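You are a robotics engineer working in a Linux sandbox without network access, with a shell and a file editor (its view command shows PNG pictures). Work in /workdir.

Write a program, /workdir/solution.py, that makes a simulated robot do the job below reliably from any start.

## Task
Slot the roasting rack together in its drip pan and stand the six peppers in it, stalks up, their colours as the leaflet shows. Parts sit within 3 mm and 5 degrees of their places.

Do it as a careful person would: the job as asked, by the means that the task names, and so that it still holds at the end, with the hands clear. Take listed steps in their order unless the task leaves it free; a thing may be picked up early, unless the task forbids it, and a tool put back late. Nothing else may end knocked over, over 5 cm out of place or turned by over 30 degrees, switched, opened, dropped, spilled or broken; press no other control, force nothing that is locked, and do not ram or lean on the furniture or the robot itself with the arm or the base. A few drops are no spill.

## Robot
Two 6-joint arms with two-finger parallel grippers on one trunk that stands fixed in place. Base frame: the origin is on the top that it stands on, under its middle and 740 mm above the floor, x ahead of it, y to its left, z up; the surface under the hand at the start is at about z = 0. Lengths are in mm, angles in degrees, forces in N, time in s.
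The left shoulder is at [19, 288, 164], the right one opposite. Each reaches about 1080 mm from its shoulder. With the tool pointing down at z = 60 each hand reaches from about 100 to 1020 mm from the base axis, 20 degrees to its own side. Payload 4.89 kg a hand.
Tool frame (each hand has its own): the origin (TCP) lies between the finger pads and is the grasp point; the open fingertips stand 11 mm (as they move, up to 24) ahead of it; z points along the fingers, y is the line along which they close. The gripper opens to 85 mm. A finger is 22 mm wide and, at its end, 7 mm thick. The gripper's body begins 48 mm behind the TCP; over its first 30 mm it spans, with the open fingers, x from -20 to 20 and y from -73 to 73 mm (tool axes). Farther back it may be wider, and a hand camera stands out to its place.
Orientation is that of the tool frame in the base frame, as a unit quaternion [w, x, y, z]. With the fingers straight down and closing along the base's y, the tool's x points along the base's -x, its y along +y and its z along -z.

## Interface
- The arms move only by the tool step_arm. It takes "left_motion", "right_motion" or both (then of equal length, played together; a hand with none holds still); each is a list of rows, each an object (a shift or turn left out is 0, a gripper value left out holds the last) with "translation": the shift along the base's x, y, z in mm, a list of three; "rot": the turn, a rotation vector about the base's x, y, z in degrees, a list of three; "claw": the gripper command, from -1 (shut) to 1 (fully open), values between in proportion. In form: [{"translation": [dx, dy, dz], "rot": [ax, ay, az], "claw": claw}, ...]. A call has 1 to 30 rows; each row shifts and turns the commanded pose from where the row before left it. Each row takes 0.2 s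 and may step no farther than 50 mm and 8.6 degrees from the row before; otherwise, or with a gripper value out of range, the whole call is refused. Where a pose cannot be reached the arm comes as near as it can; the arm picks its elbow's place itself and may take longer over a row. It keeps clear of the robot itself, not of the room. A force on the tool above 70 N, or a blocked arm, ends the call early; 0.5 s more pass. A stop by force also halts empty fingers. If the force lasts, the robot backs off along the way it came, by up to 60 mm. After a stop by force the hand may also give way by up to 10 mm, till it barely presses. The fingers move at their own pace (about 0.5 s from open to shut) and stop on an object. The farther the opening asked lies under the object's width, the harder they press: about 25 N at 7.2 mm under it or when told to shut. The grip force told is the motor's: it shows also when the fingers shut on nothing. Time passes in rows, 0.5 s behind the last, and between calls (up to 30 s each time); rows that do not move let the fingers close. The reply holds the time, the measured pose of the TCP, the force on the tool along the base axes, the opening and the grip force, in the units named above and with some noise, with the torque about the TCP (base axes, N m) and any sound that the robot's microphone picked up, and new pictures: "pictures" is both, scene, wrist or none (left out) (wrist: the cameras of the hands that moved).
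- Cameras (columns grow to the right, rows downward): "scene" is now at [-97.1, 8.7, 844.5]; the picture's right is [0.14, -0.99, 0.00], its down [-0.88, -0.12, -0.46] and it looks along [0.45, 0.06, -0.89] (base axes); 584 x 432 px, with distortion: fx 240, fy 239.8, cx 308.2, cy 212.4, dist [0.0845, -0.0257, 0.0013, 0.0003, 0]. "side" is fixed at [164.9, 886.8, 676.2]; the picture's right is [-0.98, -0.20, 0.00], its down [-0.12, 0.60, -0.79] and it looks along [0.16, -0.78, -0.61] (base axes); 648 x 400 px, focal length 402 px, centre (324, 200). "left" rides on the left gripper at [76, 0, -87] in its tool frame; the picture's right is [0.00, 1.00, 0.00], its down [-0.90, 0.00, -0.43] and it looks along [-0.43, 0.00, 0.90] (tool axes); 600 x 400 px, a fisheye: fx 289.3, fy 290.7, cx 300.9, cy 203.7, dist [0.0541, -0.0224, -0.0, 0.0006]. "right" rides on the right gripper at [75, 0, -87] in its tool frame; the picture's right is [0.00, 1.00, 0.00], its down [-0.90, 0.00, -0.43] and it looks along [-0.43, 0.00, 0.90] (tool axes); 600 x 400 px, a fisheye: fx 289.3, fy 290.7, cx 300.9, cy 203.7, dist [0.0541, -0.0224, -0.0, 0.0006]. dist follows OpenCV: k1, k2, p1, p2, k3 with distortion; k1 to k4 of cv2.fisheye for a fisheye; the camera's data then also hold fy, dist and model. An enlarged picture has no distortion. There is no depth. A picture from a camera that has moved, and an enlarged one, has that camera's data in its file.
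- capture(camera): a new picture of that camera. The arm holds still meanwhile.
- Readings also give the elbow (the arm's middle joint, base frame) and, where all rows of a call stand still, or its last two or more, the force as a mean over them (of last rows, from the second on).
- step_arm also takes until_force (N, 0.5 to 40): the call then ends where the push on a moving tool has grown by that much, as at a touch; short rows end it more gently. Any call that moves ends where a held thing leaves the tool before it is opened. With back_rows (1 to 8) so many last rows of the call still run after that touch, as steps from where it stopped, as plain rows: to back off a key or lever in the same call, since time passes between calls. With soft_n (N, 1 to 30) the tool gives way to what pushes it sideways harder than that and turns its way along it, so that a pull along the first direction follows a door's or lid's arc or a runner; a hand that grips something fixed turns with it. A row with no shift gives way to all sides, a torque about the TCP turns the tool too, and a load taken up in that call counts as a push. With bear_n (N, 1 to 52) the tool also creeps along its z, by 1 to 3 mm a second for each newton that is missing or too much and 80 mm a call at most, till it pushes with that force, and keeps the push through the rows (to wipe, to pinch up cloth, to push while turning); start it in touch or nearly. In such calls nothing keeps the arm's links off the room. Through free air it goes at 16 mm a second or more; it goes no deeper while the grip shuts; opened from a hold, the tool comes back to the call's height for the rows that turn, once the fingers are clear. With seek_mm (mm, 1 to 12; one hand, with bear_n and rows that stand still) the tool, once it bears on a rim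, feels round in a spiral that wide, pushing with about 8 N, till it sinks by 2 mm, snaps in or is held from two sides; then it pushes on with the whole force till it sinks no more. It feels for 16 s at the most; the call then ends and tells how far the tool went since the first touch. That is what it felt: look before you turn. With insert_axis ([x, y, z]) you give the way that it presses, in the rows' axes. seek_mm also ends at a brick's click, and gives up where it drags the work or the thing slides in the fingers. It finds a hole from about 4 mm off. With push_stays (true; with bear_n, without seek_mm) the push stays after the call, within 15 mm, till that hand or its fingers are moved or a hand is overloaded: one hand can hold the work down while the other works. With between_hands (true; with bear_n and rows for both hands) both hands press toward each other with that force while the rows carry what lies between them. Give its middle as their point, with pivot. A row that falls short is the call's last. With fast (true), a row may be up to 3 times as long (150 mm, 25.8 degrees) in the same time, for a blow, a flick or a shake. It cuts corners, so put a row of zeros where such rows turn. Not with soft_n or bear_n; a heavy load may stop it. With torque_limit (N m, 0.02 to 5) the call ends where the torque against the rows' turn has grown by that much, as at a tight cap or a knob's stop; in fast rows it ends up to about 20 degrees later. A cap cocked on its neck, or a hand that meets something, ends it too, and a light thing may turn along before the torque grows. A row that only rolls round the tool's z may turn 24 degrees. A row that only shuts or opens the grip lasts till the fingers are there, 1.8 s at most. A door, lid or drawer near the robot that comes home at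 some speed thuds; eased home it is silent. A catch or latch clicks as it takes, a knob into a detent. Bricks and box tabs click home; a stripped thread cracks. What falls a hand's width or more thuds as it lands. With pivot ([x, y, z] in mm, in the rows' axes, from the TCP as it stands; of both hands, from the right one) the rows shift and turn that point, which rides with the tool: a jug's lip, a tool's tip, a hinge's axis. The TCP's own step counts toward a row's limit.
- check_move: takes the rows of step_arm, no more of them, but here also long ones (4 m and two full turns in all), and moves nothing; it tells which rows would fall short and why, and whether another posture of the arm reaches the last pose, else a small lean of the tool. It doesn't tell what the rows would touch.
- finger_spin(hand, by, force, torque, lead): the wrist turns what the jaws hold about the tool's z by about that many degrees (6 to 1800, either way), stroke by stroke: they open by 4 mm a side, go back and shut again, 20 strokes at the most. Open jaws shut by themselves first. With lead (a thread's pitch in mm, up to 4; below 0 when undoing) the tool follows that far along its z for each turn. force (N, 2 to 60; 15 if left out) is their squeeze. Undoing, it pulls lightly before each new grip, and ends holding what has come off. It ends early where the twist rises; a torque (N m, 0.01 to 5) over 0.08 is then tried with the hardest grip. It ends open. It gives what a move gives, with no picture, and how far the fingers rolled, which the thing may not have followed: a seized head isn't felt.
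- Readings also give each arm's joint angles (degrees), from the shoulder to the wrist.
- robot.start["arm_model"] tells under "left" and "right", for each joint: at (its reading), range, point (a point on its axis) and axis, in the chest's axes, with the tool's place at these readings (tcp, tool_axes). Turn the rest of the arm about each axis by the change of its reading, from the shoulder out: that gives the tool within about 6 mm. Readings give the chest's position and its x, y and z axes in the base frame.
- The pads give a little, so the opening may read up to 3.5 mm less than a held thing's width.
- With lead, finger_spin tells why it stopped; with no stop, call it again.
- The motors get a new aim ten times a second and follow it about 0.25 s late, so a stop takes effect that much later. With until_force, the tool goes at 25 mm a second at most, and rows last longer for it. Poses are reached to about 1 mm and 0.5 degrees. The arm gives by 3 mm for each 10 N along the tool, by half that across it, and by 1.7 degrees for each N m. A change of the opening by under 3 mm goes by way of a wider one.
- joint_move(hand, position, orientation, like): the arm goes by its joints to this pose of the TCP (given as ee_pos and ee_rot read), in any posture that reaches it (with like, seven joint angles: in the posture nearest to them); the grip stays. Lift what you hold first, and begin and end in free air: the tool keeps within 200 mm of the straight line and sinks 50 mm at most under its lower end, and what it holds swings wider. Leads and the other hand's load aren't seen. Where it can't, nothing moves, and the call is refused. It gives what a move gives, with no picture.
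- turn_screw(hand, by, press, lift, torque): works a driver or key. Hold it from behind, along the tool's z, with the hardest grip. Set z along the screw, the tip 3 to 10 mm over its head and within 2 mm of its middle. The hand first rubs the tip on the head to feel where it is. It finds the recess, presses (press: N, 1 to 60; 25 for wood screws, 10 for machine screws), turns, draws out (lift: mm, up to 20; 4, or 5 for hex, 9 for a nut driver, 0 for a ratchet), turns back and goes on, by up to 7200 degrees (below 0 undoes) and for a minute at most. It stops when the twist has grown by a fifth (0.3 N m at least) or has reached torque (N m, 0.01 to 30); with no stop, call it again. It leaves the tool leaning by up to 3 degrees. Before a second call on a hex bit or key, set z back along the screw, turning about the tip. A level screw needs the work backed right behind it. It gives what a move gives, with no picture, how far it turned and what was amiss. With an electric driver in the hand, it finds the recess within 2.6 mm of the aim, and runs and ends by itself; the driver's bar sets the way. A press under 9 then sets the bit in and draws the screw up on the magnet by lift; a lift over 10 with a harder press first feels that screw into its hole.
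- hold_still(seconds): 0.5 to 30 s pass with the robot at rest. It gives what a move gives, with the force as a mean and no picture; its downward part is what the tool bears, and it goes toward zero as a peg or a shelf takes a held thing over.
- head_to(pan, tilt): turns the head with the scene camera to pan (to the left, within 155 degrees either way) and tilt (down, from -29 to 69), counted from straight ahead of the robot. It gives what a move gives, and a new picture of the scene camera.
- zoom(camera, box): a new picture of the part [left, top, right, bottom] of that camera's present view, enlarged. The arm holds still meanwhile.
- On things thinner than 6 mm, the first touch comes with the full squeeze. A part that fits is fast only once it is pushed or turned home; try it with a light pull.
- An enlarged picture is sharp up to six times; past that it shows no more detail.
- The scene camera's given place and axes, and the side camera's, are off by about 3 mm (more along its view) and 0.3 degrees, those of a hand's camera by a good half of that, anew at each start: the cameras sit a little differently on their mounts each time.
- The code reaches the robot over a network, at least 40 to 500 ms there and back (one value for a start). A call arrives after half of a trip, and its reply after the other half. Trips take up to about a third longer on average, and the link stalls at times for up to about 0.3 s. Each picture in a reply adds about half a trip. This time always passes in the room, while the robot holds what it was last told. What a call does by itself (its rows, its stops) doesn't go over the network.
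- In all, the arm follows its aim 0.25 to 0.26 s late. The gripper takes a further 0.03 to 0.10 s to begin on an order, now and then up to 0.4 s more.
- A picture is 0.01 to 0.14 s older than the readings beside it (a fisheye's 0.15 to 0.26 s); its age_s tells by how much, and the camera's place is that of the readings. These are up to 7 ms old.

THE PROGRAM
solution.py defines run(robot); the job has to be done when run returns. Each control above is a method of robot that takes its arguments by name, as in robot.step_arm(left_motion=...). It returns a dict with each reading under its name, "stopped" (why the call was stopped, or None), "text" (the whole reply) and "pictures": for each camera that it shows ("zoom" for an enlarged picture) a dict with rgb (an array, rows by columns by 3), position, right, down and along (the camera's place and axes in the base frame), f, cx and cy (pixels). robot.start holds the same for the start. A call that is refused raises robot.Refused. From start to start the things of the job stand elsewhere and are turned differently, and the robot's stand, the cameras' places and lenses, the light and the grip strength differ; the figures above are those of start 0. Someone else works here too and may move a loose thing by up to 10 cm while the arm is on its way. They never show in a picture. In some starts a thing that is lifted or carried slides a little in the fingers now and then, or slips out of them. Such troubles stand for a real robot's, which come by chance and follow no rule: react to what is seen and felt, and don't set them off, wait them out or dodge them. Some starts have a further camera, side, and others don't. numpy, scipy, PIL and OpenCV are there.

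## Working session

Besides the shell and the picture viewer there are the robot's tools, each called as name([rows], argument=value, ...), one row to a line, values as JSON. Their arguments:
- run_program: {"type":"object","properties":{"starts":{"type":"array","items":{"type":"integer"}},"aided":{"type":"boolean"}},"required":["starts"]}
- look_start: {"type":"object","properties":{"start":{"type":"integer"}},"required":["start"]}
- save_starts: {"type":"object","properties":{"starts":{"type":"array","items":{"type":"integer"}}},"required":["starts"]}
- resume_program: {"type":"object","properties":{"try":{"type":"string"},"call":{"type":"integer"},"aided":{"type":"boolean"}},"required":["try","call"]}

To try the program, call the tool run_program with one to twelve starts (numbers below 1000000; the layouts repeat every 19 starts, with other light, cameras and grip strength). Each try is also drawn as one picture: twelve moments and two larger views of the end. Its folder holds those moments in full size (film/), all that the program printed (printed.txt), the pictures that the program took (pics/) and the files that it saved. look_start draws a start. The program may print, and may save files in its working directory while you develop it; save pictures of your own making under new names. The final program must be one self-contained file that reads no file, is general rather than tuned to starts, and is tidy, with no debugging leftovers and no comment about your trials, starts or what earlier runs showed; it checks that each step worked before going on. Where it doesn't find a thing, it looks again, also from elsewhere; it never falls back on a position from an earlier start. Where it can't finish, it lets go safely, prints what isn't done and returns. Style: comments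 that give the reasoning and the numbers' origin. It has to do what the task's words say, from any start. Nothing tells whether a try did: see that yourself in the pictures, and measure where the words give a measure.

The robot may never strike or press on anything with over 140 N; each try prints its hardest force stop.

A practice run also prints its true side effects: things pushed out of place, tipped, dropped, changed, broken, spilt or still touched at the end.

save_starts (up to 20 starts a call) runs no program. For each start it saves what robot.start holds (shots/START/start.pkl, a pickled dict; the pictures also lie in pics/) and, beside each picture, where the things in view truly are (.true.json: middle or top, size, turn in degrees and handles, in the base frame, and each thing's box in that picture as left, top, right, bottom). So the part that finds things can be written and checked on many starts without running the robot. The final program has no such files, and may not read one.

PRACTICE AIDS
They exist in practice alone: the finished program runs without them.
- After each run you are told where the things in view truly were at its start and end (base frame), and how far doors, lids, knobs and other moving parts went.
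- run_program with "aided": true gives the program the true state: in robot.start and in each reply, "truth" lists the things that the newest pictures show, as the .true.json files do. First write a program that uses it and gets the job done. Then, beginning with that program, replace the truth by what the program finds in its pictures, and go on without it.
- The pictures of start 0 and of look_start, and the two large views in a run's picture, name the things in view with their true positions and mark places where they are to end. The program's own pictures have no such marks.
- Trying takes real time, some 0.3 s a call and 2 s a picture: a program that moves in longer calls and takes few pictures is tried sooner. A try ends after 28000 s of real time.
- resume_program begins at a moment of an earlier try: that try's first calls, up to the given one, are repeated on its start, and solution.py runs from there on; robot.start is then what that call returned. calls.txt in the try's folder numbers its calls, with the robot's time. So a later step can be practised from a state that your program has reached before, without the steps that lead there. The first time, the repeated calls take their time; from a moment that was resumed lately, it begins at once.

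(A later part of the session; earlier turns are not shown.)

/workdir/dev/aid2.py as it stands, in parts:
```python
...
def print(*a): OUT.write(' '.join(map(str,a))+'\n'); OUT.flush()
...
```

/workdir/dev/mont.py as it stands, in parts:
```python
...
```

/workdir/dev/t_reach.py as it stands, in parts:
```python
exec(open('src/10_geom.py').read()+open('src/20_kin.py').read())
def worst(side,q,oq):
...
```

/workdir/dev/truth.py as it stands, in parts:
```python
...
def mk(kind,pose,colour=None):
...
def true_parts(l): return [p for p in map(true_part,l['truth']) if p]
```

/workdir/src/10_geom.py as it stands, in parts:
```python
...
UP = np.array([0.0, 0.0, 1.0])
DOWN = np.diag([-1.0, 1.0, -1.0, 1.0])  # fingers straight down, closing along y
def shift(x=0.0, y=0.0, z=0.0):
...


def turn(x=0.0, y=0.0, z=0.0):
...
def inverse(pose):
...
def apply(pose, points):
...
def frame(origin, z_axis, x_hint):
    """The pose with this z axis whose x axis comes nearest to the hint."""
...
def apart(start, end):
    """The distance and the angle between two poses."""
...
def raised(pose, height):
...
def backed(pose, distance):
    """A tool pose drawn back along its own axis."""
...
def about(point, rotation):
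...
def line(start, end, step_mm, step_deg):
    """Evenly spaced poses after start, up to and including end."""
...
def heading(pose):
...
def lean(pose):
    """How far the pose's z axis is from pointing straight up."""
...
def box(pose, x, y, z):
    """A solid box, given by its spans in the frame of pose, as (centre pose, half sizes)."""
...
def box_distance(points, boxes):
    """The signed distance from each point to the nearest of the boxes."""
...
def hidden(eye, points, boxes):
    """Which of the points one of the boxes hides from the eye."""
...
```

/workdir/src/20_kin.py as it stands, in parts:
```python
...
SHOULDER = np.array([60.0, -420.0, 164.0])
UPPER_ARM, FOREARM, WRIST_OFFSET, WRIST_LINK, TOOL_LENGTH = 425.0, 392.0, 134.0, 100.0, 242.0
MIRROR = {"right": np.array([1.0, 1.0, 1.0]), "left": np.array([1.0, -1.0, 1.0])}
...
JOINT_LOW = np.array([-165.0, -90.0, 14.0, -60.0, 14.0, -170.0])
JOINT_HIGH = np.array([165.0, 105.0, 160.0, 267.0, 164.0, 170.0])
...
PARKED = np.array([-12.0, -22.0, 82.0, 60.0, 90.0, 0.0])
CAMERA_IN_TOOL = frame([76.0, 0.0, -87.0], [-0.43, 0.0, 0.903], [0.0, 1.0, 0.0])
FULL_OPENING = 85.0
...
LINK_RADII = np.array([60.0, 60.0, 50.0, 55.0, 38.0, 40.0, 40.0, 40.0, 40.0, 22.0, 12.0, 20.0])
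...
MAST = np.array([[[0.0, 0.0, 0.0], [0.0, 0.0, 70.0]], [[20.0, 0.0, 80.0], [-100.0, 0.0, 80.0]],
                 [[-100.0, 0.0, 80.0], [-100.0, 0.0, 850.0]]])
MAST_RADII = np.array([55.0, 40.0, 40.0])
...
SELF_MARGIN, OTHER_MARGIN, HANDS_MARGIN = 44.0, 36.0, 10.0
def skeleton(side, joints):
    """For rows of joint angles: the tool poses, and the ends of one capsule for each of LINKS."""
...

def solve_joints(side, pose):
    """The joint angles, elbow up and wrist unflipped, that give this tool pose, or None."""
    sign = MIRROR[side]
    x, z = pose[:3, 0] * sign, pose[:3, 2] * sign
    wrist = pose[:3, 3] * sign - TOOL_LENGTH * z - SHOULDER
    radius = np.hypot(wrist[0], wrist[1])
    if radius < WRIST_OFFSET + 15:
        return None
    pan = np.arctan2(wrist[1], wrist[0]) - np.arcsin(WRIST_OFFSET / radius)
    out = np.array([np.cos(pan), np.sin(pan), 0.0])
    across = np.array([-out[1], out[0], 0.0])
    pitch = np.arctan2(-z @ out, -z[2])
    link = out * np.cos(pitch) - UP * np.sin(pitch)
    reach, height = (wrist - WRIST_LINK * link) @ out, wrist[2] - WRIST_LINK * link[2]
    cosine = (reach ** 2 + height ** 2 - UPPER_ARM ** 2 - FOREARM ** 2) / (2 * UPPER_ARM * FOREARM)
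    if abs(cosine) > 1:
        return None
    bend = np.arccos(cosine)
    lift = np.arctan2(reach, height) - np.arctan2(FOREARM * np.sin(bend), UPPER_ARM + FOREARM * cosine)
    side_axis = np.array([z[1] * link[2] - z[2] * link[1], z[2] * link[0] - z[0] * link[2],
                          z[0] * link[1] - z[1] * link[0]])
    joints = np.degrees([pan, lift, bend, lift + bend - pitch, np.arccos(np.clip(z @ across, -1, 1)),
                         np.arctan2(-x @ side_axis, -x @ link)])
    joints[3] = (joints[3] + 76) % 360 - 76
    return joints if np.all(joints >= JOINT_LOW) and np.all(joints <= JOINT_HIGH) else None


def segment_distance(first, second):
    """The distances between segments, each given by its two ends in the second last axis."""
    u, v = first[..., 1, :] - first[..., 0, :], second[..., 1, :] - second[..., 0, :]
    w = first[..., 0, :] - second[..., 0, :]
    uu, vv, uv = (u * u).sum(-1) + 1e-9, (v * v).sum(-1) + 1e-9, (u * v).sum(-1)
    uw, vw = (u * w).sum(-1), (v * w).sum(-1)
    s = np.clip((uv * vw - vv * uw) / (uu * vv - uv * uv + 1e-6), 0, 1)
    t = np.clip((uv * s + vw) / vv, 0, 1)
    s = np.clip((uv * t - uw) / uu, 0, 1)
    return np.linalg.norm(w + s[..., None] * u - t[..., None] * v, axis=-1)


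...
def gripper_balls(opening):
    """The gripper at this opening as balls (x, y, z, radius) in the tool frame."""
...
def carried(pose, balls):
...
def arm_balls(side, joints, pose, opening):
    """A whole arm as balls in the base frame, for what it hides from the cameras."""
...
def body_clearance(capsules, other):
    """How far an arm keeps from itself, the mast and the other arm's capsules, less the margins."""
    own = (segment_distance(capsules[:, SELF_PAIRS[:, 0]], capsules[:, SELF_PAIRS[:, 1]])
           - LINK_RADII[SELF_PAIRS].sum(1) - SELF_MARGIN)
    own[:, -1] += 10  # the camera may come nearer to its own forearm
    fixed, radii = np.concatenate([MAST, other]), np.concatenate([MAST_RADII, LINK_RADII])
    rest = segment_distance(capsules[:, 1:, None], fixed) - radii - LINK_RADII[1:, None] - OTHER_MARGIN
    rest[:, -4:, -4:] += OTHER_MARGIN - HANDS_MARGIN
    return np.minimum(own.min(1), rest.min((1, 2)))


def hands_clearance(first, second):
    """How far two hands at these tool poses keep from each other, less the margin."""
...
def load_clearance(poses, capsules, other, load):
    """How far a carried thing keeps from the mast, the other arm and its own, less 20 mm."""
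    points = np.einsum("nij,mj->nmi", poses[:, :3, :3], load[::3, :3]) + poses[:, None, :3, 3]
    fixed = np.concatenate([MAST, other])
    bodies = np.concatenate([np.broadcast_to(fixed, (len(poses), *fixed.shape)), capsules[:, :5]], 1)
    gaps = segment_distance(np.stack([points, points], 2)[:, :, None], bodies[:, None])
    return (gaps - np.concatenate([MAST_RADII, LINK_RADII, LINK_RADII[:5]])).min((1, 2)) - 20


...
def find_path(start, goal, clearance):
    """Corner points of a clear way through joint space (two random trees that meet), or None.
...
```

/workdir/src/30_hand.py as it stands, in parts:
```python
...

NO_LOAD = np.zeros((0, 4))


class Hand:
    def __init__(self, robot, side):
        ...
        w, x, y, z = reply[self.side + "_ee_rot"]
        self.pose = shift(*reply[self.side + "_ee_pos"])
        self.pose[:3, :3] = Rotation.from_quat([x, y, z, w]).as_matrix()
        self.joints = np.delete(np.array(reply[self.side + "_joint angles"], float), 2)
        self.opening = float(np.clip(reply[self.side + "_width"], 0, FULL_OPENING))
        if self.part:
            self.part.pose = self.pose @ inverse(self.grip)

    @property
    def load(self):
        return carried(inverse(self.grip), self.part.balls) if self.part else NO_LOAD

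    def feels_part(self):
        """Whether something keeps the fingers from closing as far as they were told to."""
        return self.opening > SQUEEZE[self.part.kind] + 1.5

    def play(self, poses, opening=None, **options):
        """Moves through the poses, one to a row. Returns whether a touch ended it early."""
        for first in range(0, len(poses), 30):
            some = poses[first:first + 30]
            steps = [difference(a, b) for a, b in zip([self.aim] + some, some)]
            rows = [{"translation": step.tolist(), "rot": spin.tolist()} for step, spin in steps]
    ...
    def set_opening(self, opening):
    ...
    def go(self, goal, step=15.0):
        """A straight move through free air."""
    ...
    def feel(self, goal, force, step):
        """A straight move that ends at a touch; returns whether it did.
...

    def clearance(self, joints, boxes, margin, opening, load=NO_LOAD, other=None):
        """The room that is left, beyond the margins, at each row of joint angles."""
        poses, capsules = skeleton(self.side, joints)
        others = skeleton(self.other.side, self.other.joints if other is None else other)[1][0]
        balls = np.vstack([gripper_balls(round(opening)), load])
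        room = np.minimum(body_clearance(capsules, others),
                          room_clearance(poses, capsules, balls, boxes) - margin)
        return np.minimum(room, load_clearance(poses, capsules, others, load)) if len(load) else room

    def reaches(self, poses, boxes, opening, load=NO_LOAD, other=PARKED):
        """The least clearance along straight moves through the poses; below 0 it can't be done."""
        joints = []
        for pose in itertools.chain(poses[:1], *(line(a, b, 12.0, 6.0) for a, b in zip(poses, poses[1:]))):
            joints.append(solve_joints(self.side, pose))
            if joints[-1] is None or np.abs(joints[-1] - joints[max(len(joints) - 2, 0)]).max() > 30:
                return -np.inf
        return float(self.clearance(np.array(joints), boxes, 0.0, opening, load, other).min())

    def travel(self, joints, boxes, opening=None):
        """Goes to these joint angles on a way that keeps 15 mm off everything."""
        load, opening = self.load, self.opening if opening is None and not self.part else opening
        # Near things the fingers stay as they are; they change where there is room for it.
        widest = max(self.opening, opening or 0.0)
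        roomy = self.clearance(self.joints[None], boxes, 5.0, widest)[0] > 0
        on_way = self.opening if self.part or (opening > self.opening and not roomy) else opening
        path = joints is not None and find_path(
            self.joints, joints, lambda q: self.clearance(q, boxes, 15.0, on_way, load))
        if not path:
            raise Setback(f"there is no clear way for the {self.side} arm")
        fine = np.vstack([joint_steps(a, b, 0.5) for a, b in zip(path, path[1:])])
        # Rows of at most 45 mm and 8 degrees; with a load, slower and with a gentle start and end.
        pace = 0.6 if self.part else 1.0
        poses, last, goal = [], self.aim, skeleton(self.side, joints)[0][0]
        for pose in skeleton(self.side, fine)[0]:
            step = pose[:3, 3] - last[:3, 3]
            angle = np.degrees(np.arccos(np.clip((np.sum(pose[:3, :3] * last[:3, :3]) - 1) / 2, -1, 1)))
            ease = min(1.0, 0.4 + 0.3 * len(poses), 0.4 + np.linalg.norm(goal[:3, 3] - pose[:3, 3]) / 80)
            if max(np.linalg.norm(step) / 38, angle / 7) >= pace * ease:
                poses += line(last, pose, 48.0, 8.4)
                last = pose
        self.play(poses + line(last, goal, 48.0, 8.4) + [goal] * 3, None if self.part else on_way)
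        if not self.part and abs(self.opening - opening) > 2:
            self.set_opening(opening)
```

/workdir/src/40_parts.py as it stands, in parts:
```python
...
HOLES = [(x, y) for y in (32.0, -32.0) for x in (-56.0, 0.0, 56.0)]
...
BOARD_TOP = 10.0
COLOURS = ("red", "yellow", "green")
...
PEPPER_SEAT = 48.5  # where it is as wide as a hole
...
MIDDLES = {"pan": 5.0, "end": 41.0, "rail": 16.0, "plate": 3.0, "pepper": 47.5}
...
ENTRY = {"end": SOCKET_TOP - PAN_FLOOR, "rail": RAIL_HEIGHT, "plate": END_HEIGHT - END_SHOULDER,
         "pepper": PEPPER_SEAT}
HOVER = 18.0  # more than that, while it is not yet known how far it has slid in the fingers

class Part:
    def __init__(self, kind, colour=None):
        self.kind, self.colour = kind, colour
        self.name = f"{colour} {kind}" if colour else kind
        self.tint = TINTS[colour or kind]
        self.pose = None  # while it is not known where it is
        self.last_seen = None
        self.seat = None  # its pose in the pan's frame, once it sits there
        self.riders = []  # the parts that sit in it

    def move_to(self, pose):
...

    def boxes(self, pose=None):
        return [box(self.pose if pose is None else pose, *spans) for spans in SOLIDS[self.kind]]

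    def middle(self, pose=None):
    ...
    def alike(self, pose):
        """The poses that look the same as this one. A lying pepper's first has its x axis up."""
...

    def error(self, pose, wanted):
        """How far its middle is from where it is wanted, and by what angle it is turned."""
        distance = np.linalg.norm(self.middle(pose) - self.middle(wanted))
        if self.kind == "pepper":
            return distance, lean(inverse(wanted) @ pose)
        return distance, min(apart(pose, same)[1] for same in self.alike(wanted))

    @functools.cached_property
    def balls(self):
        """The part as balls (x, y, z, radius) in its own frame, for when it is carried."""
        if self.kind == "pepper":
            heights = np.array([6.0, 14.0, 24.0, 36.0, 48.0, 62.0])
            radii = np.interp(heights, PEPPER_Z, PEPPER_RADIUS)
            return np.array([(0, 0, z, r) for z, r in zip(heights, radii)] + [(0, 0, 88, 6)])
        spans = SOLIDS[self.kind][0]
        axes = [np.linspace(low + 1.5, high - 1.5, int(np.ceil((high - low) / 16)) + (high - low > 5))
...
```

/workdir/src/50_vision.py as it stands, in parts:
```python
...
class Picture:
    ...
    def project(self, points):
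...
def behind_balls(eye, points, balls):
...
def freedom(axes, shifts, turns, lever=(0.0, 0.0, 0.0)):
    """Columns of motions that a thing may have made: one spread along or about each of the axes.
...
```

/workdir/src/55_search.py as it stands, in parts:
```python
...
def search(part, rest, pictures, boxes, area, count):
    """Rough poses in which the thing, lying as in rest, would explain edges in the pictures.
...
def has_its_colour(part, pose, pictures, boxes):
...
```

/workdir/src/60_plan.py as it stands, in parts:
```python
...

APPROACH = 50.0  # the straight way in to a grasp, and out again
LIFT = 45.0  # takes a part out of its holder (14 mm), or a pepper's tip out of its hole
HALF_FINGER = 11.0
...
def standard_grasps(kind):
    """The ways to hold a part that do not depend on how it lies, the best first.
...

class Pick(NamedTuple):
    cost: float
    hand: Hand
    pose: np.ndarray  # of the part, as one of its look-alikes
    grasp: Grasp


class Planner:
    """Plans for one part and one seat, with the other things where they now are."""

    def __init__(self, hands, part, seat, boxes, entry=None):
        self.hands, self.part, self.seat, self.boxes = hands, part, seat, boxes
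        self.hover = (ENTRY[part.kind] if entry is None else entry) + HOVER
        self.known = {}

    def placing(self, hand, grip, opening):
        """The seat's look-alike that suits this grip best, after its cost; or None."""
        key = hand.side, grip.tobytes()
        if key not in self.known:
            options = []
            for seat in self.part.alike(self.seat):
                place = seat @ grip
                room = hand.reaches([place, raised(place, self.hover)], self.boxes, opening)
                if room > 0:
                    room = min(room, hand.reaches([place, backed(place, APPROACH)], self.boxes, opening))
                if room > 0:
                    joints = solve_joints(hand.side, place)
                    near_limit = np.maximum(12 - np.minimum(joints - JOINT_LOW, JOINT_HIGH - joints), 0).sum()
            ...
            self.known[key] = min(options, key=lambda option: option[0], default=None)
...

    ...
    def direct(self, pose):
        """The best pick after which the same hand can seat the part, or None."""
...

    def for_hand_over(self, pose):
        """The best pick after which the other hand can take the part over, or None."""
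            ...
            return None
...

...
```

```bash
cd /workdir && df -h . | tail -1 && du -sh runs && python3 - <<'E'
import re
p='src/20_kin.py'; s=open(p).read()
a=s.index('def solve_joints(side, pose):'); b=s.index('def segment_distance')
s=s[:a]+'''def solve_all(side, poses):
    """For each tool pose the joint angles, elbow up and wrist unflipped; NaN where there are none."""
    def dot(a, b):
        return (a * b).sum(1)

    x, _, z, tcp = (np.asarray(poses)[:, :3] * MIRROR[side][:, None]).transpose(2, 0, 1)
    wrist = tcp - TOOL_LENGTH * z - SHOULDER
    radius = np.maximum(np.hypot(wrist[:, 0], wrist[:, 1]), WRIST_OFFSET)
    pan = np.arctan2(wrist[:, 1], wrist[:, 0]) - np.arcsin(WRIST_OFFSET / radius)
    out = np.column_stack([np.cos(pan), np.sin(pan), 0 * pan])
    across = np.column_stack([-np.sin(pan), np.cos(pan), 0 * pan])
    pitch = np.arctan2(-dot(z, out), -z[:, 2])
    link = out * np.cos(pitch)[:, None] - UP * np.sin(pitch)[:, None]
    reach, height = dot(wrist - WRIST_LINK * link, out), wrist[:, 2] - WRIST_LINK * link[:, 2]
    cosine = (reach ** 2 + height ** 2 - UPPER_ARM ** 2 - FOREARM ** 2) / (2 * UPPER_ARM * FOREARM)
    bend = np.arccos(np.clip(cosine, -1, 1))
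    lift = np.arctan2(reach, height) - np.arctan2(FOREARM * np.sin(bend), UPPER_ARM + FOREARM * cosine)
    joints = np.degrees([pan, lift, bend, lift + bend - pitch, np.arccos(np.clip(dot(z, across), -1, 1)),
                         np.arctan2(-dot(x, np.cross(z, link)), -dot(x, link))]).T
    joints[:, 3] = (joints[:, 3] + 76) % 360 - 76
    joints[(radius < WRIST_OFFSET + 15) | ((joints < JOINT_LOW) | (joints > JOINT_HIGH)).any(1)] = np.nan
    return joints


'''+s[b:]
s=s.replace('''    fixed, radii = np.concatenate([MAST, other]), np.concatenate([MAST_RADII, LINK_RADII])
    rest = segment_distance(capsules[:, 1:, None], fixed) - radii - LINK_RADII[1:, None] - OTHER_MARGIN
    rest[:, -4:, -4:] += OTHER_MARGIN - HANDS_MARGIN
    return np.minimum(own.min(1), rest.min((1, 2)))
''','''    mast = segment_distance(capsules[:, 1:, None], MAST) - MAST_RADII
    arm = segment_distance(capsules[:, 1:, None], other[:, None]) - LINK_RADII
    arm[:, -4:, -4:] += OTHER_MARGIN - HANDS_MARGIN
    rest = np.minimum(mast.min(2), arm.min(2)) - LINK_RADII[1:] - OTHER_MARGIN
    return np.minimum(own.min(1), rest.min(1))
''')
s=s.replace('''    fixed = np.concatenate([MAST, other])
    bodies''','''    fixed = np.concatenate([MAST, other[0]])
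    bodies''')
open(p,'w').write(s)

p='src/30_hand.py'; s=open(p).read()
s=s.replace("self.other.joints if other is None else other)[1][0]","self.other.joints if other is None else other)[1]")
a=s.index("        joints = []\n        for pose in itertools.chain"); b=s.index("    def travel")
s=s[:a]+'''        if np.isnan(solve_all(self.side, poses)).any():
            return -np.inf
        joints = solve_all(self.side, sum((line(a, b, 12.0, 6.0) for a, b in zip(poses, poses[1:])), poses[:1]))
        if not np.all(np.abs(np.diff(joints, axis=0)) < 30):
            return -np.inf
        return float(self.clearance(joints, boxes, 0.0, opening, load, other).min())

'''+s[b:]
s=s.replace('''    def travel(self, joints, boxes, opening=None):
        """Goes to these joint angles on a way that keeps 15 mm off everything."""
        load, opening = self.load, self.opening if opening is None and not self.part else opening
''','''    def travel(self, goal, boxes, opening=None):
        """Goes to this pose on a way that keeps 15 mm off everything."""
        joints, load = solve_all(self.side, [goal])[0], self.load
        opening = self.opening if opening is None else opening
''')
s=s.replace("widest = max(self.opening, opening or 0.0)","widest = max(self.opening, opening)")
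s=s.replace("path = joints is not None and find_path(","path = np.isfinite(joints).all() and find_path(")
s=s.replace("poses, last, goal = [], self.aim, skeleton(self.side, joints)[0][0]","poses, last = [], self.aim")
s=s.replace('''    def feels_part(self):''','''    @property
    def loose(self):
        """The opening that lets go of what it holds, with little room taken."""
        return min(max(self.opening + 7.5, 24.0), FULL_OPENING)

    def feels_part(self):''')
s=s.replace('''    def clearance(self, joints''','''    def let_go(self):
        """Eases the grip first, so that the part settles between the pads, and then backs off."""
        self.part, openings = None, (self.opening + 5, self.loose)
        for opening in openings:
            self.set_opening(opening)
        self.go(backed(self.aim, APPROACH), 12.0)

    def rise(self, boxes):
        """Backs empty fingers out from among things, and goes up over all that is on the table."""
        if not self.part and self.clearance(self.joints[None], boxes, 12.0, self.opening)[0] < 0:
            ways = [(backed, raised)] * 2
        else:
            ways = []
        lowest = carried(self.aim, np.vstack([gripper_balls(round(self.opening)), self.load]))[:, 2].min()
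        ways += [(raised, backed)] * int(np.ceil((TALLEST + 20 - lowest) / 25))
        for choice in ways:
            goals = [goal for goal in (way(self.aim, 25.0) for way in choice)
                     if self.reaches([goal], [], self.opening, other=self.other.joints) > -4]
            if not goals or self.feel(goals[0], 15.0, 5.0):
                return

    def clearance(self, joints''')
s=s.replace('''NO_LOAD = np.zeros((0, 4))
''','''NO_LOAD = np.zeros((0, 4))
APPROACH = 50.0  # the straight way in to a grasp, and out again
TALLEST = 115.0  # the filled rack, with its stalks
''')
open(p,'w').write(s)

p='src/40_parts.py'; s=open(p).read()
s=s.replace("HOVER = 18.0","HOVER = 30.0")
s=s.replace('''        self.last_seen = None
''','''        self.last_seen = None
        self.home = None  # where it lay at first
''')
s=s.replace('''    def boxes(self, pose=None):''','''    def lose(self):
        self.last_seen = self.pose
        for part in [self] + self.riders:
            part.pose = None

    def boxes(self, pose=None):''')
a=s.index("    def error(self"); b=s.index("    @functools.cached_property")
s=s[:a]+'''    def nearest(self, wanted, pose=None):
        """The look-alike of the wanted pose that takes the least turning."""
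        pose = self.pose if pose is None else pose
        if self.kind == "pepper":
            return frame(wanted[:3, 3], wanted[:3, 2], pose[:3, 0])
        return min(self.alike(wanted), key=lambda same: apart(pose, same)[1])

    def within(self, wanted, distance, angle, pose=None):
        """Whether its middle is that near to where it is wanted, and it is turned no more."""
        pose = self.pose if pose is None else pose
        return (np.linalg.norm(self.middle(pose) - self.middle(wanted)) <= distance
                and apart(pose, self.nearest(wanted, pose))[1] <= angle)

'''+s[b:]
open(p,'w').write(s)

p='src/60_plan.py'; s=open(p).read()
s=s.replace("APPROACH = 50.0  # the straight way in to a grasp, and out again\nLIFT = 45.0  # takes a part out of its holder (14 mm), or a pepper's tip out of its hole","LIFT = 55.0  # takes a part out of its holder, or a pepper's tip out of its hole")
s=s.replace('''    def __init__(self, hands, part, seat, boxes, entry=None):
        self.hands, self.part, self.seat, self.boxes = hands, part, seat, boxes
        self.hover = (ENTRY[part.kind] if entry is None else entry) + HOVER
''','''    def __init__(self, hands, part, seat, boxes, homes):
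        self.hands, self.part, self.seat, self.boxes, self.homes = hands, part, seat, boxes, homes
        self.hover = ENTRY[part.kind] + HOVER
''')
s=s.replace("joints = solve_joints(hand.side, place)","joints = solve_all(hand.side, [place])[0]")
a=s.index("    def for_hand_over")
s=s[:a]+'''    def indirect(self, pose):
        """The best pick after which the part can be handed over or laid down better, or None."""
        picks = list(itertools.islice(self.picks(pose), 40))
        ways = [lambda pick: self.hand_over(pick.hand, pick.grasp.pose, False),
                lambda pick: self.hand_over(pick.hand, pick.grasp.pose, True),
                lambda pick: self.better_place(pick.hand, pick.grasp.pose, pick.grasp.opening)]
        return next((pick for way in ways for pick in picks if way(pick) is not None), None)

    def free_places(self, hand, grip, opening):
        """The poses in which the hand can lay the part where such a part lay before, nearest first."""
        part = self.part
        for home in sorted(self.homes, key=lambda home: np.linalg.norm(part.middle(home) - part.middle())):
            for yaw in (0, 180, 30, 150, -30, -150, 90, -90) if part.colour else (0,):
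                pose = about(part.middle(home), turn(z=yaw)) @ home
                balls = carried(raised(pose, 4.0 if part.colour else 16.0), part.balls)
                if (box_distance(balls[:, :3], self.boxes) - balls[:, 3]).min() < 1:
                    continue
                for same in sorted(part.alike(pose), key=lambda same: (same @ grip)[2, 2])[:2]:
                    tool = same @ grip
                    if hand.reaches([raised(tool, LIFT), tool, backed(tool, APPROACH)], self.boxes, opening) > 0:
                        yield same
                        break

    def better_place(self, hand, grip, opening):
        """A free place from which the part can go straight to its seat, or None."""
        return next((pose for pose in self.free_places(hand, grip, opening) if self.direct(pose)), None)

    def takeovers(self, giver, grip, and_back):
        """The grasps that leave room for the giver's and lead to the seat; if need be, by way of
        handing the part back."""
        for grasp in standard_grasps(self.part.kind):
            if not side_by_side(grip, grasp.pose):
                continue
            if self.placing(giver.other, grasp.pose, grasp.opening):
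                yield grasp
            elif and_back and grasp.cost > 25 and next(self.takeovers(giver.other, grasp.pose, False), None):
                yield grasp

    def can_meet(self, giver, grip, grasp, pose, margin):
        give, take = pose @ grip, pose @ grasp.pose
        joints = solve_all(giver.side, [give]), solve_all(giver.other.side, [take])
        return (np.isfinite(joints).all()
                and giver.other.reaches([take, backed(take, APPROACH)], self.boxes, 40, other=joints[0]) > margin
                and giver.reaches([give, backed(give, APPROACH)], self.boxes, 45, other=joints[1]) > margin
                and giver.reaches([give], self.boxes, 45, carried(inverse(grip), self.part.balls)) > margin)

    def hand_over(self, giver, grip, and_back):
        """A pose of a sheet at which the other hand can take it, and that hand's grasp; or None.

        The hands meet low and near to where the part is, each coming down from its own side."""
        if self.part.kind not in ("end", "rail"):
            return None
        away = np.linalg.norm(MEETINGS[:, :3, 3] - self.part.middle() * [1, 1, 0], axis=1)
        meetings = MEETINGS[np.argsort(away, kind="stable")]
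        for grasp in itertools.islice(self.takeovers(giver, grip, and_back), 0, 16, 2):
            wrists = backed(grip, 150)[:3, 3], backed(grasp.pose, 150)[:3, 3]
            poses = meetings @ inverse(frame(self.part.middle(np.eye(4)), -grip[:3, 2] - grasp.pose[:3, 2],
                                             (wrists[1] - wrists[0]) * MIRROR[giver.side][1]))
            poses = poses[((poses @ grip)[:, 2, 2] < 0.1) & ((poses @ grasp.pose)[:, 2, 2] < 0.1)]
            give, take = solve_all(giver.side, poses @ grip), solve_all(giver.other.side, poses @ grasp.pose)
            fine = np.flatnonzero(np.isfinite(give + take).all(1))
            arms = skeleton(giver.side, give[fine])[1], skeleton(giver.other.side, take[fine])[1]
            for pose in poses[fine[np.minimum(body_clearance(*arms), body_clearance(*arms[::-1])) > 3]][:150]:
                balls = carried(pose, self.part.balls)[:, :3]
                if (min(box_distance(balls, self.boxes).min(), balls[:, 2].min()) > 40
                        and self.can_meet(giver, grip, grasp, pose, 3.0)):
                    return pose, grasp
        return None
'''
s=s.replace('''class Pick(NamedTuple):''','''def side_by_side(first, second):
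    """Whether two hands can hold a sheet like this, and either can come and go."""
    pairs = (first, second), (backed(first, APPROACH), second), (first, backed(second, APPROACH))
    return first[:3, 2] @ second[:3, 2] > -0.6 and all(hands_clearance(*pair) > 4 for pair in pairs)


# Where a sheet may be handed over, with z pointing up between the two hands; the squarest first.
MEETINGS = np.array([
    shift(*point) @ turn(z=z + 90) @ turn(x, y)
    for point in itertools.product((220, 300, 380), range(-200, 401, 100), (140, 200))
    for x, y, z in sorted(itertools.product((0, 25, -25), (0, 25, -25), range(-90, 91, 30)), key=np.linalg.norm)])


class Pick(NamedTuple):''')
open(p,'w').write(s)
E
cat > dev/t_plan.py <<'E'
exec(open('/workdir/dev/vis.py').read())
class FR:
    def __init__(s,k): s.start=pickle.load(open(f'/workdir/shots/{k}/start.pkl','rb'))
def world(k):
    T={(t['name'],tuple(t['centre'])):t for f in glob.glob(f'/workdir/shots/{k}/pics/*.true.json') for t in json.load(open(f))['things']}
    P=true_parts(dict(truth=T.values())); of=lambda k:[p for p in P if p.kind==k]
    if not of('pepper board'): P.append(mk('pepper board',max(of('end'),key=lambda p:p.pose[1,3]).pose@shift(0,-115,-10)@turn(z=-90)))
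    if not of('rack board'): P.append(mk('rack board',min(of('rail'),key=lambda p:p.pose[0,3]).pose@shift(0,100,-10)))
    r=FR(k); H=[Hand(r,s) for s in('left','right')]; H[0].other,H[1].other=H[1],H[0]
    for h in H: h.joints=PARKED
    for p in P: p.home=p.pose
    return P,H
if __name__=='__main__' and sys.argv[0].endswith('t_plan.py'):
  for k in map(int,sys.argv[2:]):
    P,H=world(k); pan=[p for p in P if p.kind=='pan'][0]; o=[]; done=[]; sg=int(sys.argv[1])
    steps=[('end',None,shift(x,0,5)@turn(z=90)) for x in(-95,95)]+[('rail',None,shift(0,sg*y,33)) for y in(54,-54)]+[('plate',None,shift(0,0,65))]
    C='green yellow red red yellow green'.split(); steps+=[('pepper',C[i],shift(*HOLES[i],68-PEPPER_SEAT)) for i in(1,4,0,2,3,5)]
    for kind,col,seat in steps:
        t=time.time(); opts=[]; seat=pan.pose@seat; cand=[p for p in P if p.kind==kind and p.colour==col and p not in done]
        PL={p:Planner(H,p,seat,[b for q in P if q is not p for b in q.boxes()],[q.home for q in P if q.kind==kind]) for p in cand}
        opts=[(pk,p) for p in cand for pk in [PL[p].direct(p.pose)] if pk]; ind=not opts
        opts=opts or [(pk,p) for p in cand for pk in [PL[p].indirect(p.pose)] if pk]
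        if not opts: o.append('NONE'); p=cand[0]
        else:
            pk,p=min(opts,key=lambda a:a[0].cost); G=pk.grasp.pose
            s='%s%d'%(pk.hand.side[0],pk.cost)+('(%d,%d)'%(apply(G,[0,0,14])[0],np.degrees(np.arcsin(G[0,2]))) if kind=='rail' else '')
            if ind and kind=='pepper': b=PL[p].better_place(pk.hand,G,39); s+='>%s/%d'%((p.middle(b)-p.middle())[:2].round(),np.degrees(np.arccos(b[:3,2]@p.pose[:3,2])))
            elif ind:
                m=PL[p].hand_over(pk.hand,G,False); s+='>'+('%s@%s'%(int(apply(m[1].pose,[0,0,14])[0]),p.middle(m[0]).round()) if m else 'back')
            o.append(s+('[%.0fs]'%(time.time()-t) if time.time()-t>2 else ''))
        p.pose=seat; done.append(p)
    print(k,*o,flush=True)
E
(OMP_NUM_THREADS=1 python3 dev/t_plan.py 1 $(seq 0 18) > /tmp/p1.txt 2>&1 &) ; OMP_NUM_THREADS=1 python3 dev/t_plan.py -1 $(seq 0 18) > /tmp/p2.txt 2>&1; sleep 20; cat /tmp/p1.txt; cut -c1-70 /tmp/p2.txt
```

```text
/dev/vda        252G  2.4G   79G   3% /
922M	runs
0 l8 l5 r5(0,0) r21(-15,0) l6 l17[3s] l27 l14[3s] r21[4s] r10>[0. 0.]/165[6s] l14[2s]
1 l9 l6 r6(0,0) r6(0,0) l5 l19 l19 r14[3s] l20[3s] l37 l13
2 l9 l5 r5(0,0)[3s] l52(-52,50)>2@[300. 400. 140.][7s] l6 l18[3s] l30 l14[2s] r16[2s] r10>[0. 0.]/165[4s] l14[2s]
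3 l9 l5 r13(2,-14) r13(2,-14) l5 l13[2s] l23[3s] l13[3s] r16[4s] r5>[0. 0.]/165[7s] l13[2s]
4 l9 l7 r6(0,0)[3s] l60(-67,50)>0@[300. 400. 140.][8s] l5 l23[4s] l29 l13[4s] r14[3s] r10>[0. 0.]/166[6s] l13
5 l9 r7 r6(0,0)[3s] l60(-67,50)>0@[300. 400. 140.][7s] l5 l24[3s] l26 l13[2s] r14 r10>[0. 0.]/165[5s] l13
6 l9 l6 r9(0,0)[3s] l73(51,-39)[4s] l5 r20[2s] l24 l15[3s] r21[2s] r12>[0. 0.]/165[3s] l18
7 l9 l6 r6(0,0) r15(-15,0) l5 l19 l18 l15[2s] r22[2s] r10>[0. 0.]/165[5s] l12
8 l10 l5 r13(2,-14) r70(-72,-14) l5 l25[4s] l30 l14[2s] r16[3s] r10>[0. 0.]/165[6s] l14[3s]
9 l10 l14 r7(0,0) r14(2,-14) l4 l14[4s] l18[2s] l12[3s] l21[6s] l24[2s] l20[3s]
10 l14 l6 r14(2,-14)[3s] l60(-67,50)>0@[300. 400. 140.][6s] l4 l18[3s] l24 r14[3s] r14[3s] r10>[0. 0.]/165[6s] l13
11 l9 l5 r6(0,0)[3s] l65(81,-39)>-2@[300. 400. 140.][7s] l5 l24[5s] l31 l12[4s] r22[3s] r12>[0. 0.]/165[5s] l20
12 l17 l9 l43(-47,14)[5s] l60(-67,50)>back[17s] l11 l18[2s] l38 l13[3s] r0>[0. 0.]/165[15s] r10>[0. 0.]/165[7s] l14[2s]
13 l8 l5 r5(0,0)[4s] l60(-67,50)>0@[300. 400. 140.][9s] l6 l18[5s] l30[2s] l14[3s] r16[3s] r10>[0. 0.]/165[7s] l14[3s]
14 l17 l6 r6(0,0)[4s] l51(-52,50)>2@[300. 400. 140.][10s] l4 l18[3s] l24 l18[4s] r18[4s] r10>[0. 0.]/166[7s] l13[3s]
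15 l11 l5 r5(0,0)[4s] l60(-67,50)>2@[300. 400. 140.][8s] l6 l18[3s] l31 l13[3s] r16[3s] r10>[0. 0.]/166[4s] l14[2s]
16 l9 r7 r14(2,-14)[4s] l51(-52,50)>2@[300. 400. 140.][9s] l5 l24[4s] l28 l13[3s] r15[3s] r43 l12
17 l9 l5 r5(0,0) r11(0,0) l5 l17[3s] l23 l12[3s] l19[4s] l40 l19[3s]
18 l9 l13 r6(0,0)[4s] l60(-67,50)>0@[300. 400. 140.][8s] l4 l18[4s] l36 l13[4s] l20[4s] r10>[0. 0.]/165[7s] l15
0 l8 l5 r6(0,0) r20(-15,0) l6 l17[4s] l27[2s] l14[3s] r21[3s] r10>[0. 
1 l9 l6 r6(0,0) r6(0,0) l5 l19[2s] l19 r14[2s] l20[3s] l37 l13
2 l9 l5 r5(0,0)[3s] l52(-52,50)>2@[300. 400. 140.][7s] l6 l18[3s] l30 
3 l9 l5 r13(2,-14) r13(2,-14) l5 l13[3s] l23[3s] l13[3s] r16[4s] r5>[0
4 l9 l7 r5(0,0)[4s] l60(-67,50)>0@[300. 400. 140.][9s] l5 l23[5s] l29[
5 l9 r7 r5(0,0)[3s] l60(-67,50)>0@[300. 400. 140.][6s] l5 l24[4s] l26 
6 l9 l6 r8(0,0)[3s] l72(51,-39)[2s] l5 r20[3s] l24 l15[3s] r21[2s] r12
7 l9 l6 r6(0,0) r15(-15,0) l5 l19 l18 l15[2s] r22[3s] r10>[0. 0.]/165[
8 l10 l5 r13(2,-14) r70(-72,-14) l5 l25[5s] l30 l14[3s] r16[3s] r10>[0
9 l10 l14 r7(0,0) r14(2,-14) l4 l14[3s] l18[2s] l12[3s] l21[6s] l24[2s
10 l14 l6 r14(2,-14)[4s] l60(-67,50)>0@[300. 400. 140.][7s] l4 l18[3s]
11 l9 l5 r6(0,0)[3s] l65(81,-39)>-2@[300. 400. 140.][8s] l5 l24[5s] l3
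12 l17 l9 l51(-47,14)[5s] l60(-67,50)>back[23s] l11 l18[3s] l38 l13[3s
13 l8 l5 r5(0,0)[4s] l60(-67,50)>0@[300. 400. 140.][10s] l6 l18[5s] l3
14 l17 l6 r7(0,0)[4s] l51(-52,50)>2@[300. 400. 140.][9s] l4 l18[3s] l2
15 l11 l5 r14(2,-14)[3s] l60(-67,50)>0@[300. 400. 140.][7s] l6 l18[4s]
16 l9 r7 r5(0,0)[4s] l51(-52,50)>2@[300. 400. 140.][8s] l5 l24[4s] l28
17 l9 l5 r5(0,0) r11(0,0) l5 l17[3s] l23 l12[3s] l19[4s] l40 l19[3s]
18 l9 l13 r7(0,0)[4s] l60(-67,50)>0@[300. 400. 140.][8s] l4 l18[4s] l3
```

```bash
cd /workdir && cat > src/70_shop.py <<'E'


# --------------------------------------------------------------------------------------------
# The workshop: what is known of where things are, and the looking that keeps it true
# --------------------------------------------------------------------------------------------

TABLE = box(np.eye(4), (-50, 650), (-550, 800), (-10, 10))
LOOKOUTS = np.array([(300, 440, 0), (320, -150, 0), (280, 150, 0), (150, -350, 0), (450, 650, 0)], float)
# Views: the bearings from the thing to the camera that suit (or any), the elevation, the distance.
OVERVIEWS = [((), 88, 400), ((0,), 55, 330)]
CLOSE_VIEWS = [((), 85, 260), ((0, 180), 50, 260), ((90, 270), 50, 260)]
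# From all round, near and far, so that a camera's shift can be told from its turn.
PAN_VIEWS = [((0,), 60, 250), ((120,), 60, 250), ((240,), 60, 250), ((), 85, 180), ((), 38, 330)]

# Spreads along and about a thing's own axes: at rest as it should lie, fallen, and in its seat.
RESTING = {"end": ((4, 3, 0.7), (1, 0.3, 2)), "rail": ((4, 3, 0.7), (1, 0.2, 2)),
           "plate": ((4, 4, 1.2), (1, 1, 2)), "pepper": ((1.5, 3, 4), (5, 2, 0))}
FLAT_ON_TABLE = (4, 4, 0), (0, 0, 2)
FALLEN = {"end": ((5, 5, 5), (15, 5, 5)), "rail": ((5, 5, 5), (20, 3, 3)),
          "plate": ((5, 5, 5), (6, 6, 4)), "pepper": ((5, 5, 5), (8, 8, 0))}
SEATED = {"end": ((1.5, 1.5, 3), (3, 2, 1)), "rail": ((1.5, 1.5, 3), (4, 2, 1)),
          "plate": ((1.5, 1.5, 3), (3, 2, 1)), "pepper": ((0.5, 0.5, 3), (4, 4, 0))}
# Along and about the tool's axes: between flat pads a sheet can only slide and pivot.
PINCHED = (6, 0.25, 6), (0.3, 5, 0.3)
ROUND_IN_HAND = (6, 1, 6), (3, 6, 3)
# The share of a contour that has to lie on edges. Chance gives up to 0.4, a clear view 0.6 and more.
LIKELY, SURE = 0.45, 0.6
# The sheets that stand in a board's holders, and how.
HOLDERS = {"rack board": ("rail", [shift(0, y, BOARD_TOP) for y in (-100, -52)]),
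           "pepper board": ("end", [shift(x, 0, BOARD_TOP) @ turn(z=90) for x in (-115, -68)])}


def rests(part, level, fallen):
    """The ways in which a thing may lie on a level surface."""
    if part.kind == "pepper":  # its axis rises by 7 degrees to the stalk
        return [shift(z=level + 13) @ turn(y=83) @ shift(z=-MIDDLES["pepper"])]
    flat = [shift(z=level + 5) @ turn(x=90)] * (fallen and part.kind in ("end", "rail"))
    return [shift(z=level)] + flat


def fit_loosely(part, guess, pictures, boxes, spreads):
    guess = part.alike(guess)[0]
    return Fit(part, guess, freedom(guess, *spreads.get(part.kind, FLAT_ON_TABLE)), pictures, boxes)


def round_about(place, reach):
    return box(shift(*place[:2]), (-reach, reach), (-reach, reach), (-10, 10))


class Workshop:
    def __init__(self, robot):
        self.robot = robot
        self.hands = left, right = Hand(robot, "left"), Hand(robot, "right")
        left.other, right.other = right, left
        self.lenses = {camera: Picture(data, NO_LOAD, None) for camera, data in robot.start["pictures"].items()}
        self.leaflet, self.pan = Part("leaflet"), Part("pan")
        self.boards = [Part(kind) for kind in HOLDERS]
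        self.pieces = ([Part(kind) for kind in ("plate", "end", "end", "rail", "rail")]
                       + [Part("pepper", colour) for colour in COLOURS * 2])

    def boxes(self, *but):
        return [solid for part in [self.leaflet, self.pan] + self.boards + self.pieces
                if part.pose is not None and part not in but for solid in part.boxes()]

    def obstacles(self, *but):
        """The boxes, and all the room that a thing might take up whose place is not known."""
        boxes = self.boxes(*but)
        if self.leaflet.pose is None:
            boxes.append(box(np.eye(4), (400, 900), (-600, 800), (0, 295)))
        if any(part.pose is None for part in [self.pan] + self.pieces):
            boxes.append(box(np.eye(4), (-50, 900), (-600, 800), (0, TALLEST - 15)))
        return boxes

    def lying(self):
        """The pieces that are known to be neither in a hand nor in the rack."""
        held = [hand.part for hand in self.hands]
        return [part for part in self.pieces if part.pose is not None and part.seat is None and part not in held]

    # ---- Pictures

    def photograph(self, hand=None, target=None):
        """A picture by a hand's camera or else the head's; with a target, enlarged round that."""
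        camera = hand.side if hand else "scene"
        if target is None:
            data = self.robot.capture(camera=camera)["pictures"][camera]
        else:
            lens, half = self.lenses[camera], 140 if hand else 50
            if hand:
                target = apply(lens.pose @ inverse(hand.pose @ CAMERA_IN_TOOL), target)
            u, v = np.clip(lens.project(target), half, np.array(lens.rgb.shape[1::-1]) - half).astype(int).tolist()
            data = self.robot.zoom(camera=camera, box=[u - half, v - half, u + half, v + half])["pictures"]["zoom"]
        arms = np.vstack([arm_balls(arm.side, arm.joints, arm.pose, arm.opening) for arm in self.hands])
        return Picture(data, arms, hand.mount if hand else None)

    def park(self, hand):
        if np.abs(hand.joints - PARKED).max() > 3:
            hand.travel(skeleton(hand.side, PARKED)[0][0], self.obstacles(hand.part), FULL_OPENING)

    def take_view(self, hand, points, view, boxes, to_come=()):
        """Brings an empty hand's camera to where it sees the points; returns whether it could.

        boxes may hide them; to_come are poses that the other hand must still be able to take."""
        bearings, elevation, distance = view
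        poses, costs = [], []
        for bearing, higher, farther, roll in itertools.product(
                range(0, 360, 20), (0, -12, 12, 24), (0, 70), (90, 270, 0, 180)):
            if elevation + higher <= 90:  # the target lies 12 degrees off the axis, away from the fingers
                poses.append(turn(z=bearing) @ turn(y=90 - elevation - higher) @ shift(z=distance + farther)
                             @ DOWN @ turn(z=roll) @ turn(x=-12))
                off = min((abs((bearing - wanted + 180) % 360 - 180) for wanted in bearings), default=0)
                costs.append(off + 1.5 * abs(higher) + farther / 4 + 15 * (roll % 180 == 0))
        cameras = shift(*points.mean(0)) @ np.array(poses)
        tools = cameras @ inverse(CAMERA_IN_TOOL)
        joints, obstacles, other = solve_all(hand.side, tools), self.obstacles(), hand.other
        costs = costs + np.abs(joints - hand.joints).sum(1) / 15
        good = np.argsort(costs)[:np.isfinite(costs).sum()]
        for posture in [other.joints] + [solve_all(other.side, [pose]) for pose in to_come]:
            if len(good) and np.isfinite(posture).all():
                good = good[hand.clearance(joints[good], obstacles, 20.0, FULL_OPENING, other=posture) > 5]
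        arm = arm_balls(other.side, other.joints, other.pose, other.opening)

        def cost(k):
            eye = cameras[k, :3, 3]
            return costs[k] + 100 * np.mean(behind_balls(eye, points, arm) | hidden(eye, points, boxes))

        for k in sorted(good[:80], key=cost)[:3]:
            if hand.try_travel(tools[k], obstacles, FULL_OPENING):
                hand.rest()
                return True
        return False

    def look_at(self, target, views, enlarged=False, hand=None):
        """Pictures of a place from these views, by the empty hand on its side unless one is named."""
        free = [hand] if hand else [hand for hand in self.hands[::1 if target[1] > 60 else -1] if not hand.part]
        for hand in free:
            if not hand.other.part:
                self.park(hand.other)
            pictures = [self.photograph(hand, target if enlarged else None)
                        for view in views if self.take_view(hand, target[None], view, self.leaflet_boxes())]
            if pictures:
                return pictures
        return []

    def leaflet_boxes(self):
        return [] if self.leaflet.pose is None else self.leaflet.boxes()

    # ---- Finding things

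    def is_plausible(self, part, fit, pictures):
        """Whether the fit is good, and takes up no other thing's room."""
        if fit.support < LIKELY or fit.count < 20:
            return False
        if part not in self.pieces:
            return True
        balls = carried(fit.pose, part.balls)[:, :3]
        taken = box_distance(balls, self.boxes(part, self.pan, *self.boards)) < 1.0
        return (taken.mean() < 0.25 and balls[:, 2].min() > -4
                and (not part.colour or has_its_colour(part, fit.pose, pictures, self.boxes(part))))

    def candidates(self, part, pictures, area, level, fallen):
        """Fits of the thing at the places in the area where the pictures show something like it."""
        guesses = [guess for rest in rests(part, level, fallen)
                   for guess in search(part, rest, pictures, self.leaflet_boxes(), area, 4)]
        guesses += [about(part.middle(guess), turn(z=180)) @ guess
                    for guess in guesses if not part.colour and lean(guess) > 45]
        return [fit_loosely(part, guess, pictures, self.boxes(part), FALLEN if fallen else RESTING)
                for guess in guesses]

    def find(self, parts, pictures, area, level):
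        """Gives their places to those of the things that the pictures show lying as they should."""
        sorts = {part.name: part for part in parts}.values()
        fits = [(fit, sort.name) for sort in sorts for fit in self.candidates(sort, pictures, area, level, False)]
        for fit, name in sorted(fits, key=lambda found: -found[0].support):
            part = next((part for part in parts if part.name == name and part.pose is None), None)
            if part and self.is_plausible(part, fit, pictures):
                part.move_to(fit.pose)

    def find_boards(self, pictures):
        """A board is hard to tell from the table, so it is sought under the sheets that stand on it."""
        for board in self.boards:
            kind, holders = HOLDERS[board.kind]
            guesses = [same @ inverse(holder) for sheet in self.lying() if sheet.kind == kind and lean(sheet.pose) < 8
                       for same in sheet.alike(sheet.pose) for holder in holders]
            guesses = [shift(*guess[:2, 3]) @ turn(z=heading(guess)) for guess in guesses]
            fits = [fit_loosely(board, guess, pictures, self.boxes(board), RESTING)
                    for guess in guesses + [board.pose] * (board.pose is not None)]
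            best = max(fits, key=lambda fit: fit.support * (fit.count > 30), default=None)
            if best and best.count > 30 and (board.pose is None or best.support > LIKELY):
                board.pose = best.pose

    def review(self, pictures):
        """Follows the lying pieces that the pictures show, and drops those that are gone."""
        for part in self.lying():
            fit = fit_loosely(part, part.pose, pictures, self.boxes(part), RESTING)
            if fit.support > SURE and fit.count > 40 and not part.within(fit.pose, 2.5, 2.5):
                part.pose = fit.pose
            elif 0 < fit.support < 0.3 and fit.count > 40 * fit.support:
                part.lose()

    def locate(self, part):
        """Seeks a thing round its last place, then all over the table; returns whether it is found."""
        last = [] if part.last_seen is None else [part.middle(part.last_seen) * [1, 1, 0]]
        for place in last + list(LOOKOUTS):
            pictures = self.look_at(place, CLOSE_VIEWS if last and place is last[0] else OVERVIEWS)
            if not pictures:
                continue
            self.review(pictures)
            fits = [fit_loosely(part, guess, pictures, self.boxes(part), FALLEN) for guess in self.likely_poses(part)]
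            for level in self.levels(part, place):
                fits += self.candidates(part, pictures, round_about(place, 220), level, True)
            fits = [fit for fit in fits if fit.count > 20 and fit.support > 0.3]
            for fit in sorted(fits, key=lambda fit: -fit.support)[:3]:
                if not self.is_plausible(part, fit._replace_support(1.0), pictures):
                    continue
                close = self.look_at(part.middle(fit.pose), CLOSE_VIEWS, True) or pictures
                fit = fit_loosely(part, fit.pose, close, self.boxes(part), FALLEN)
                if self.is_plausible(part, fit, close):
                    part.move_to(fit.pose)
                    self.find_boards(pictures)
                    return True
        return False
E
```

```text
(no output)
```

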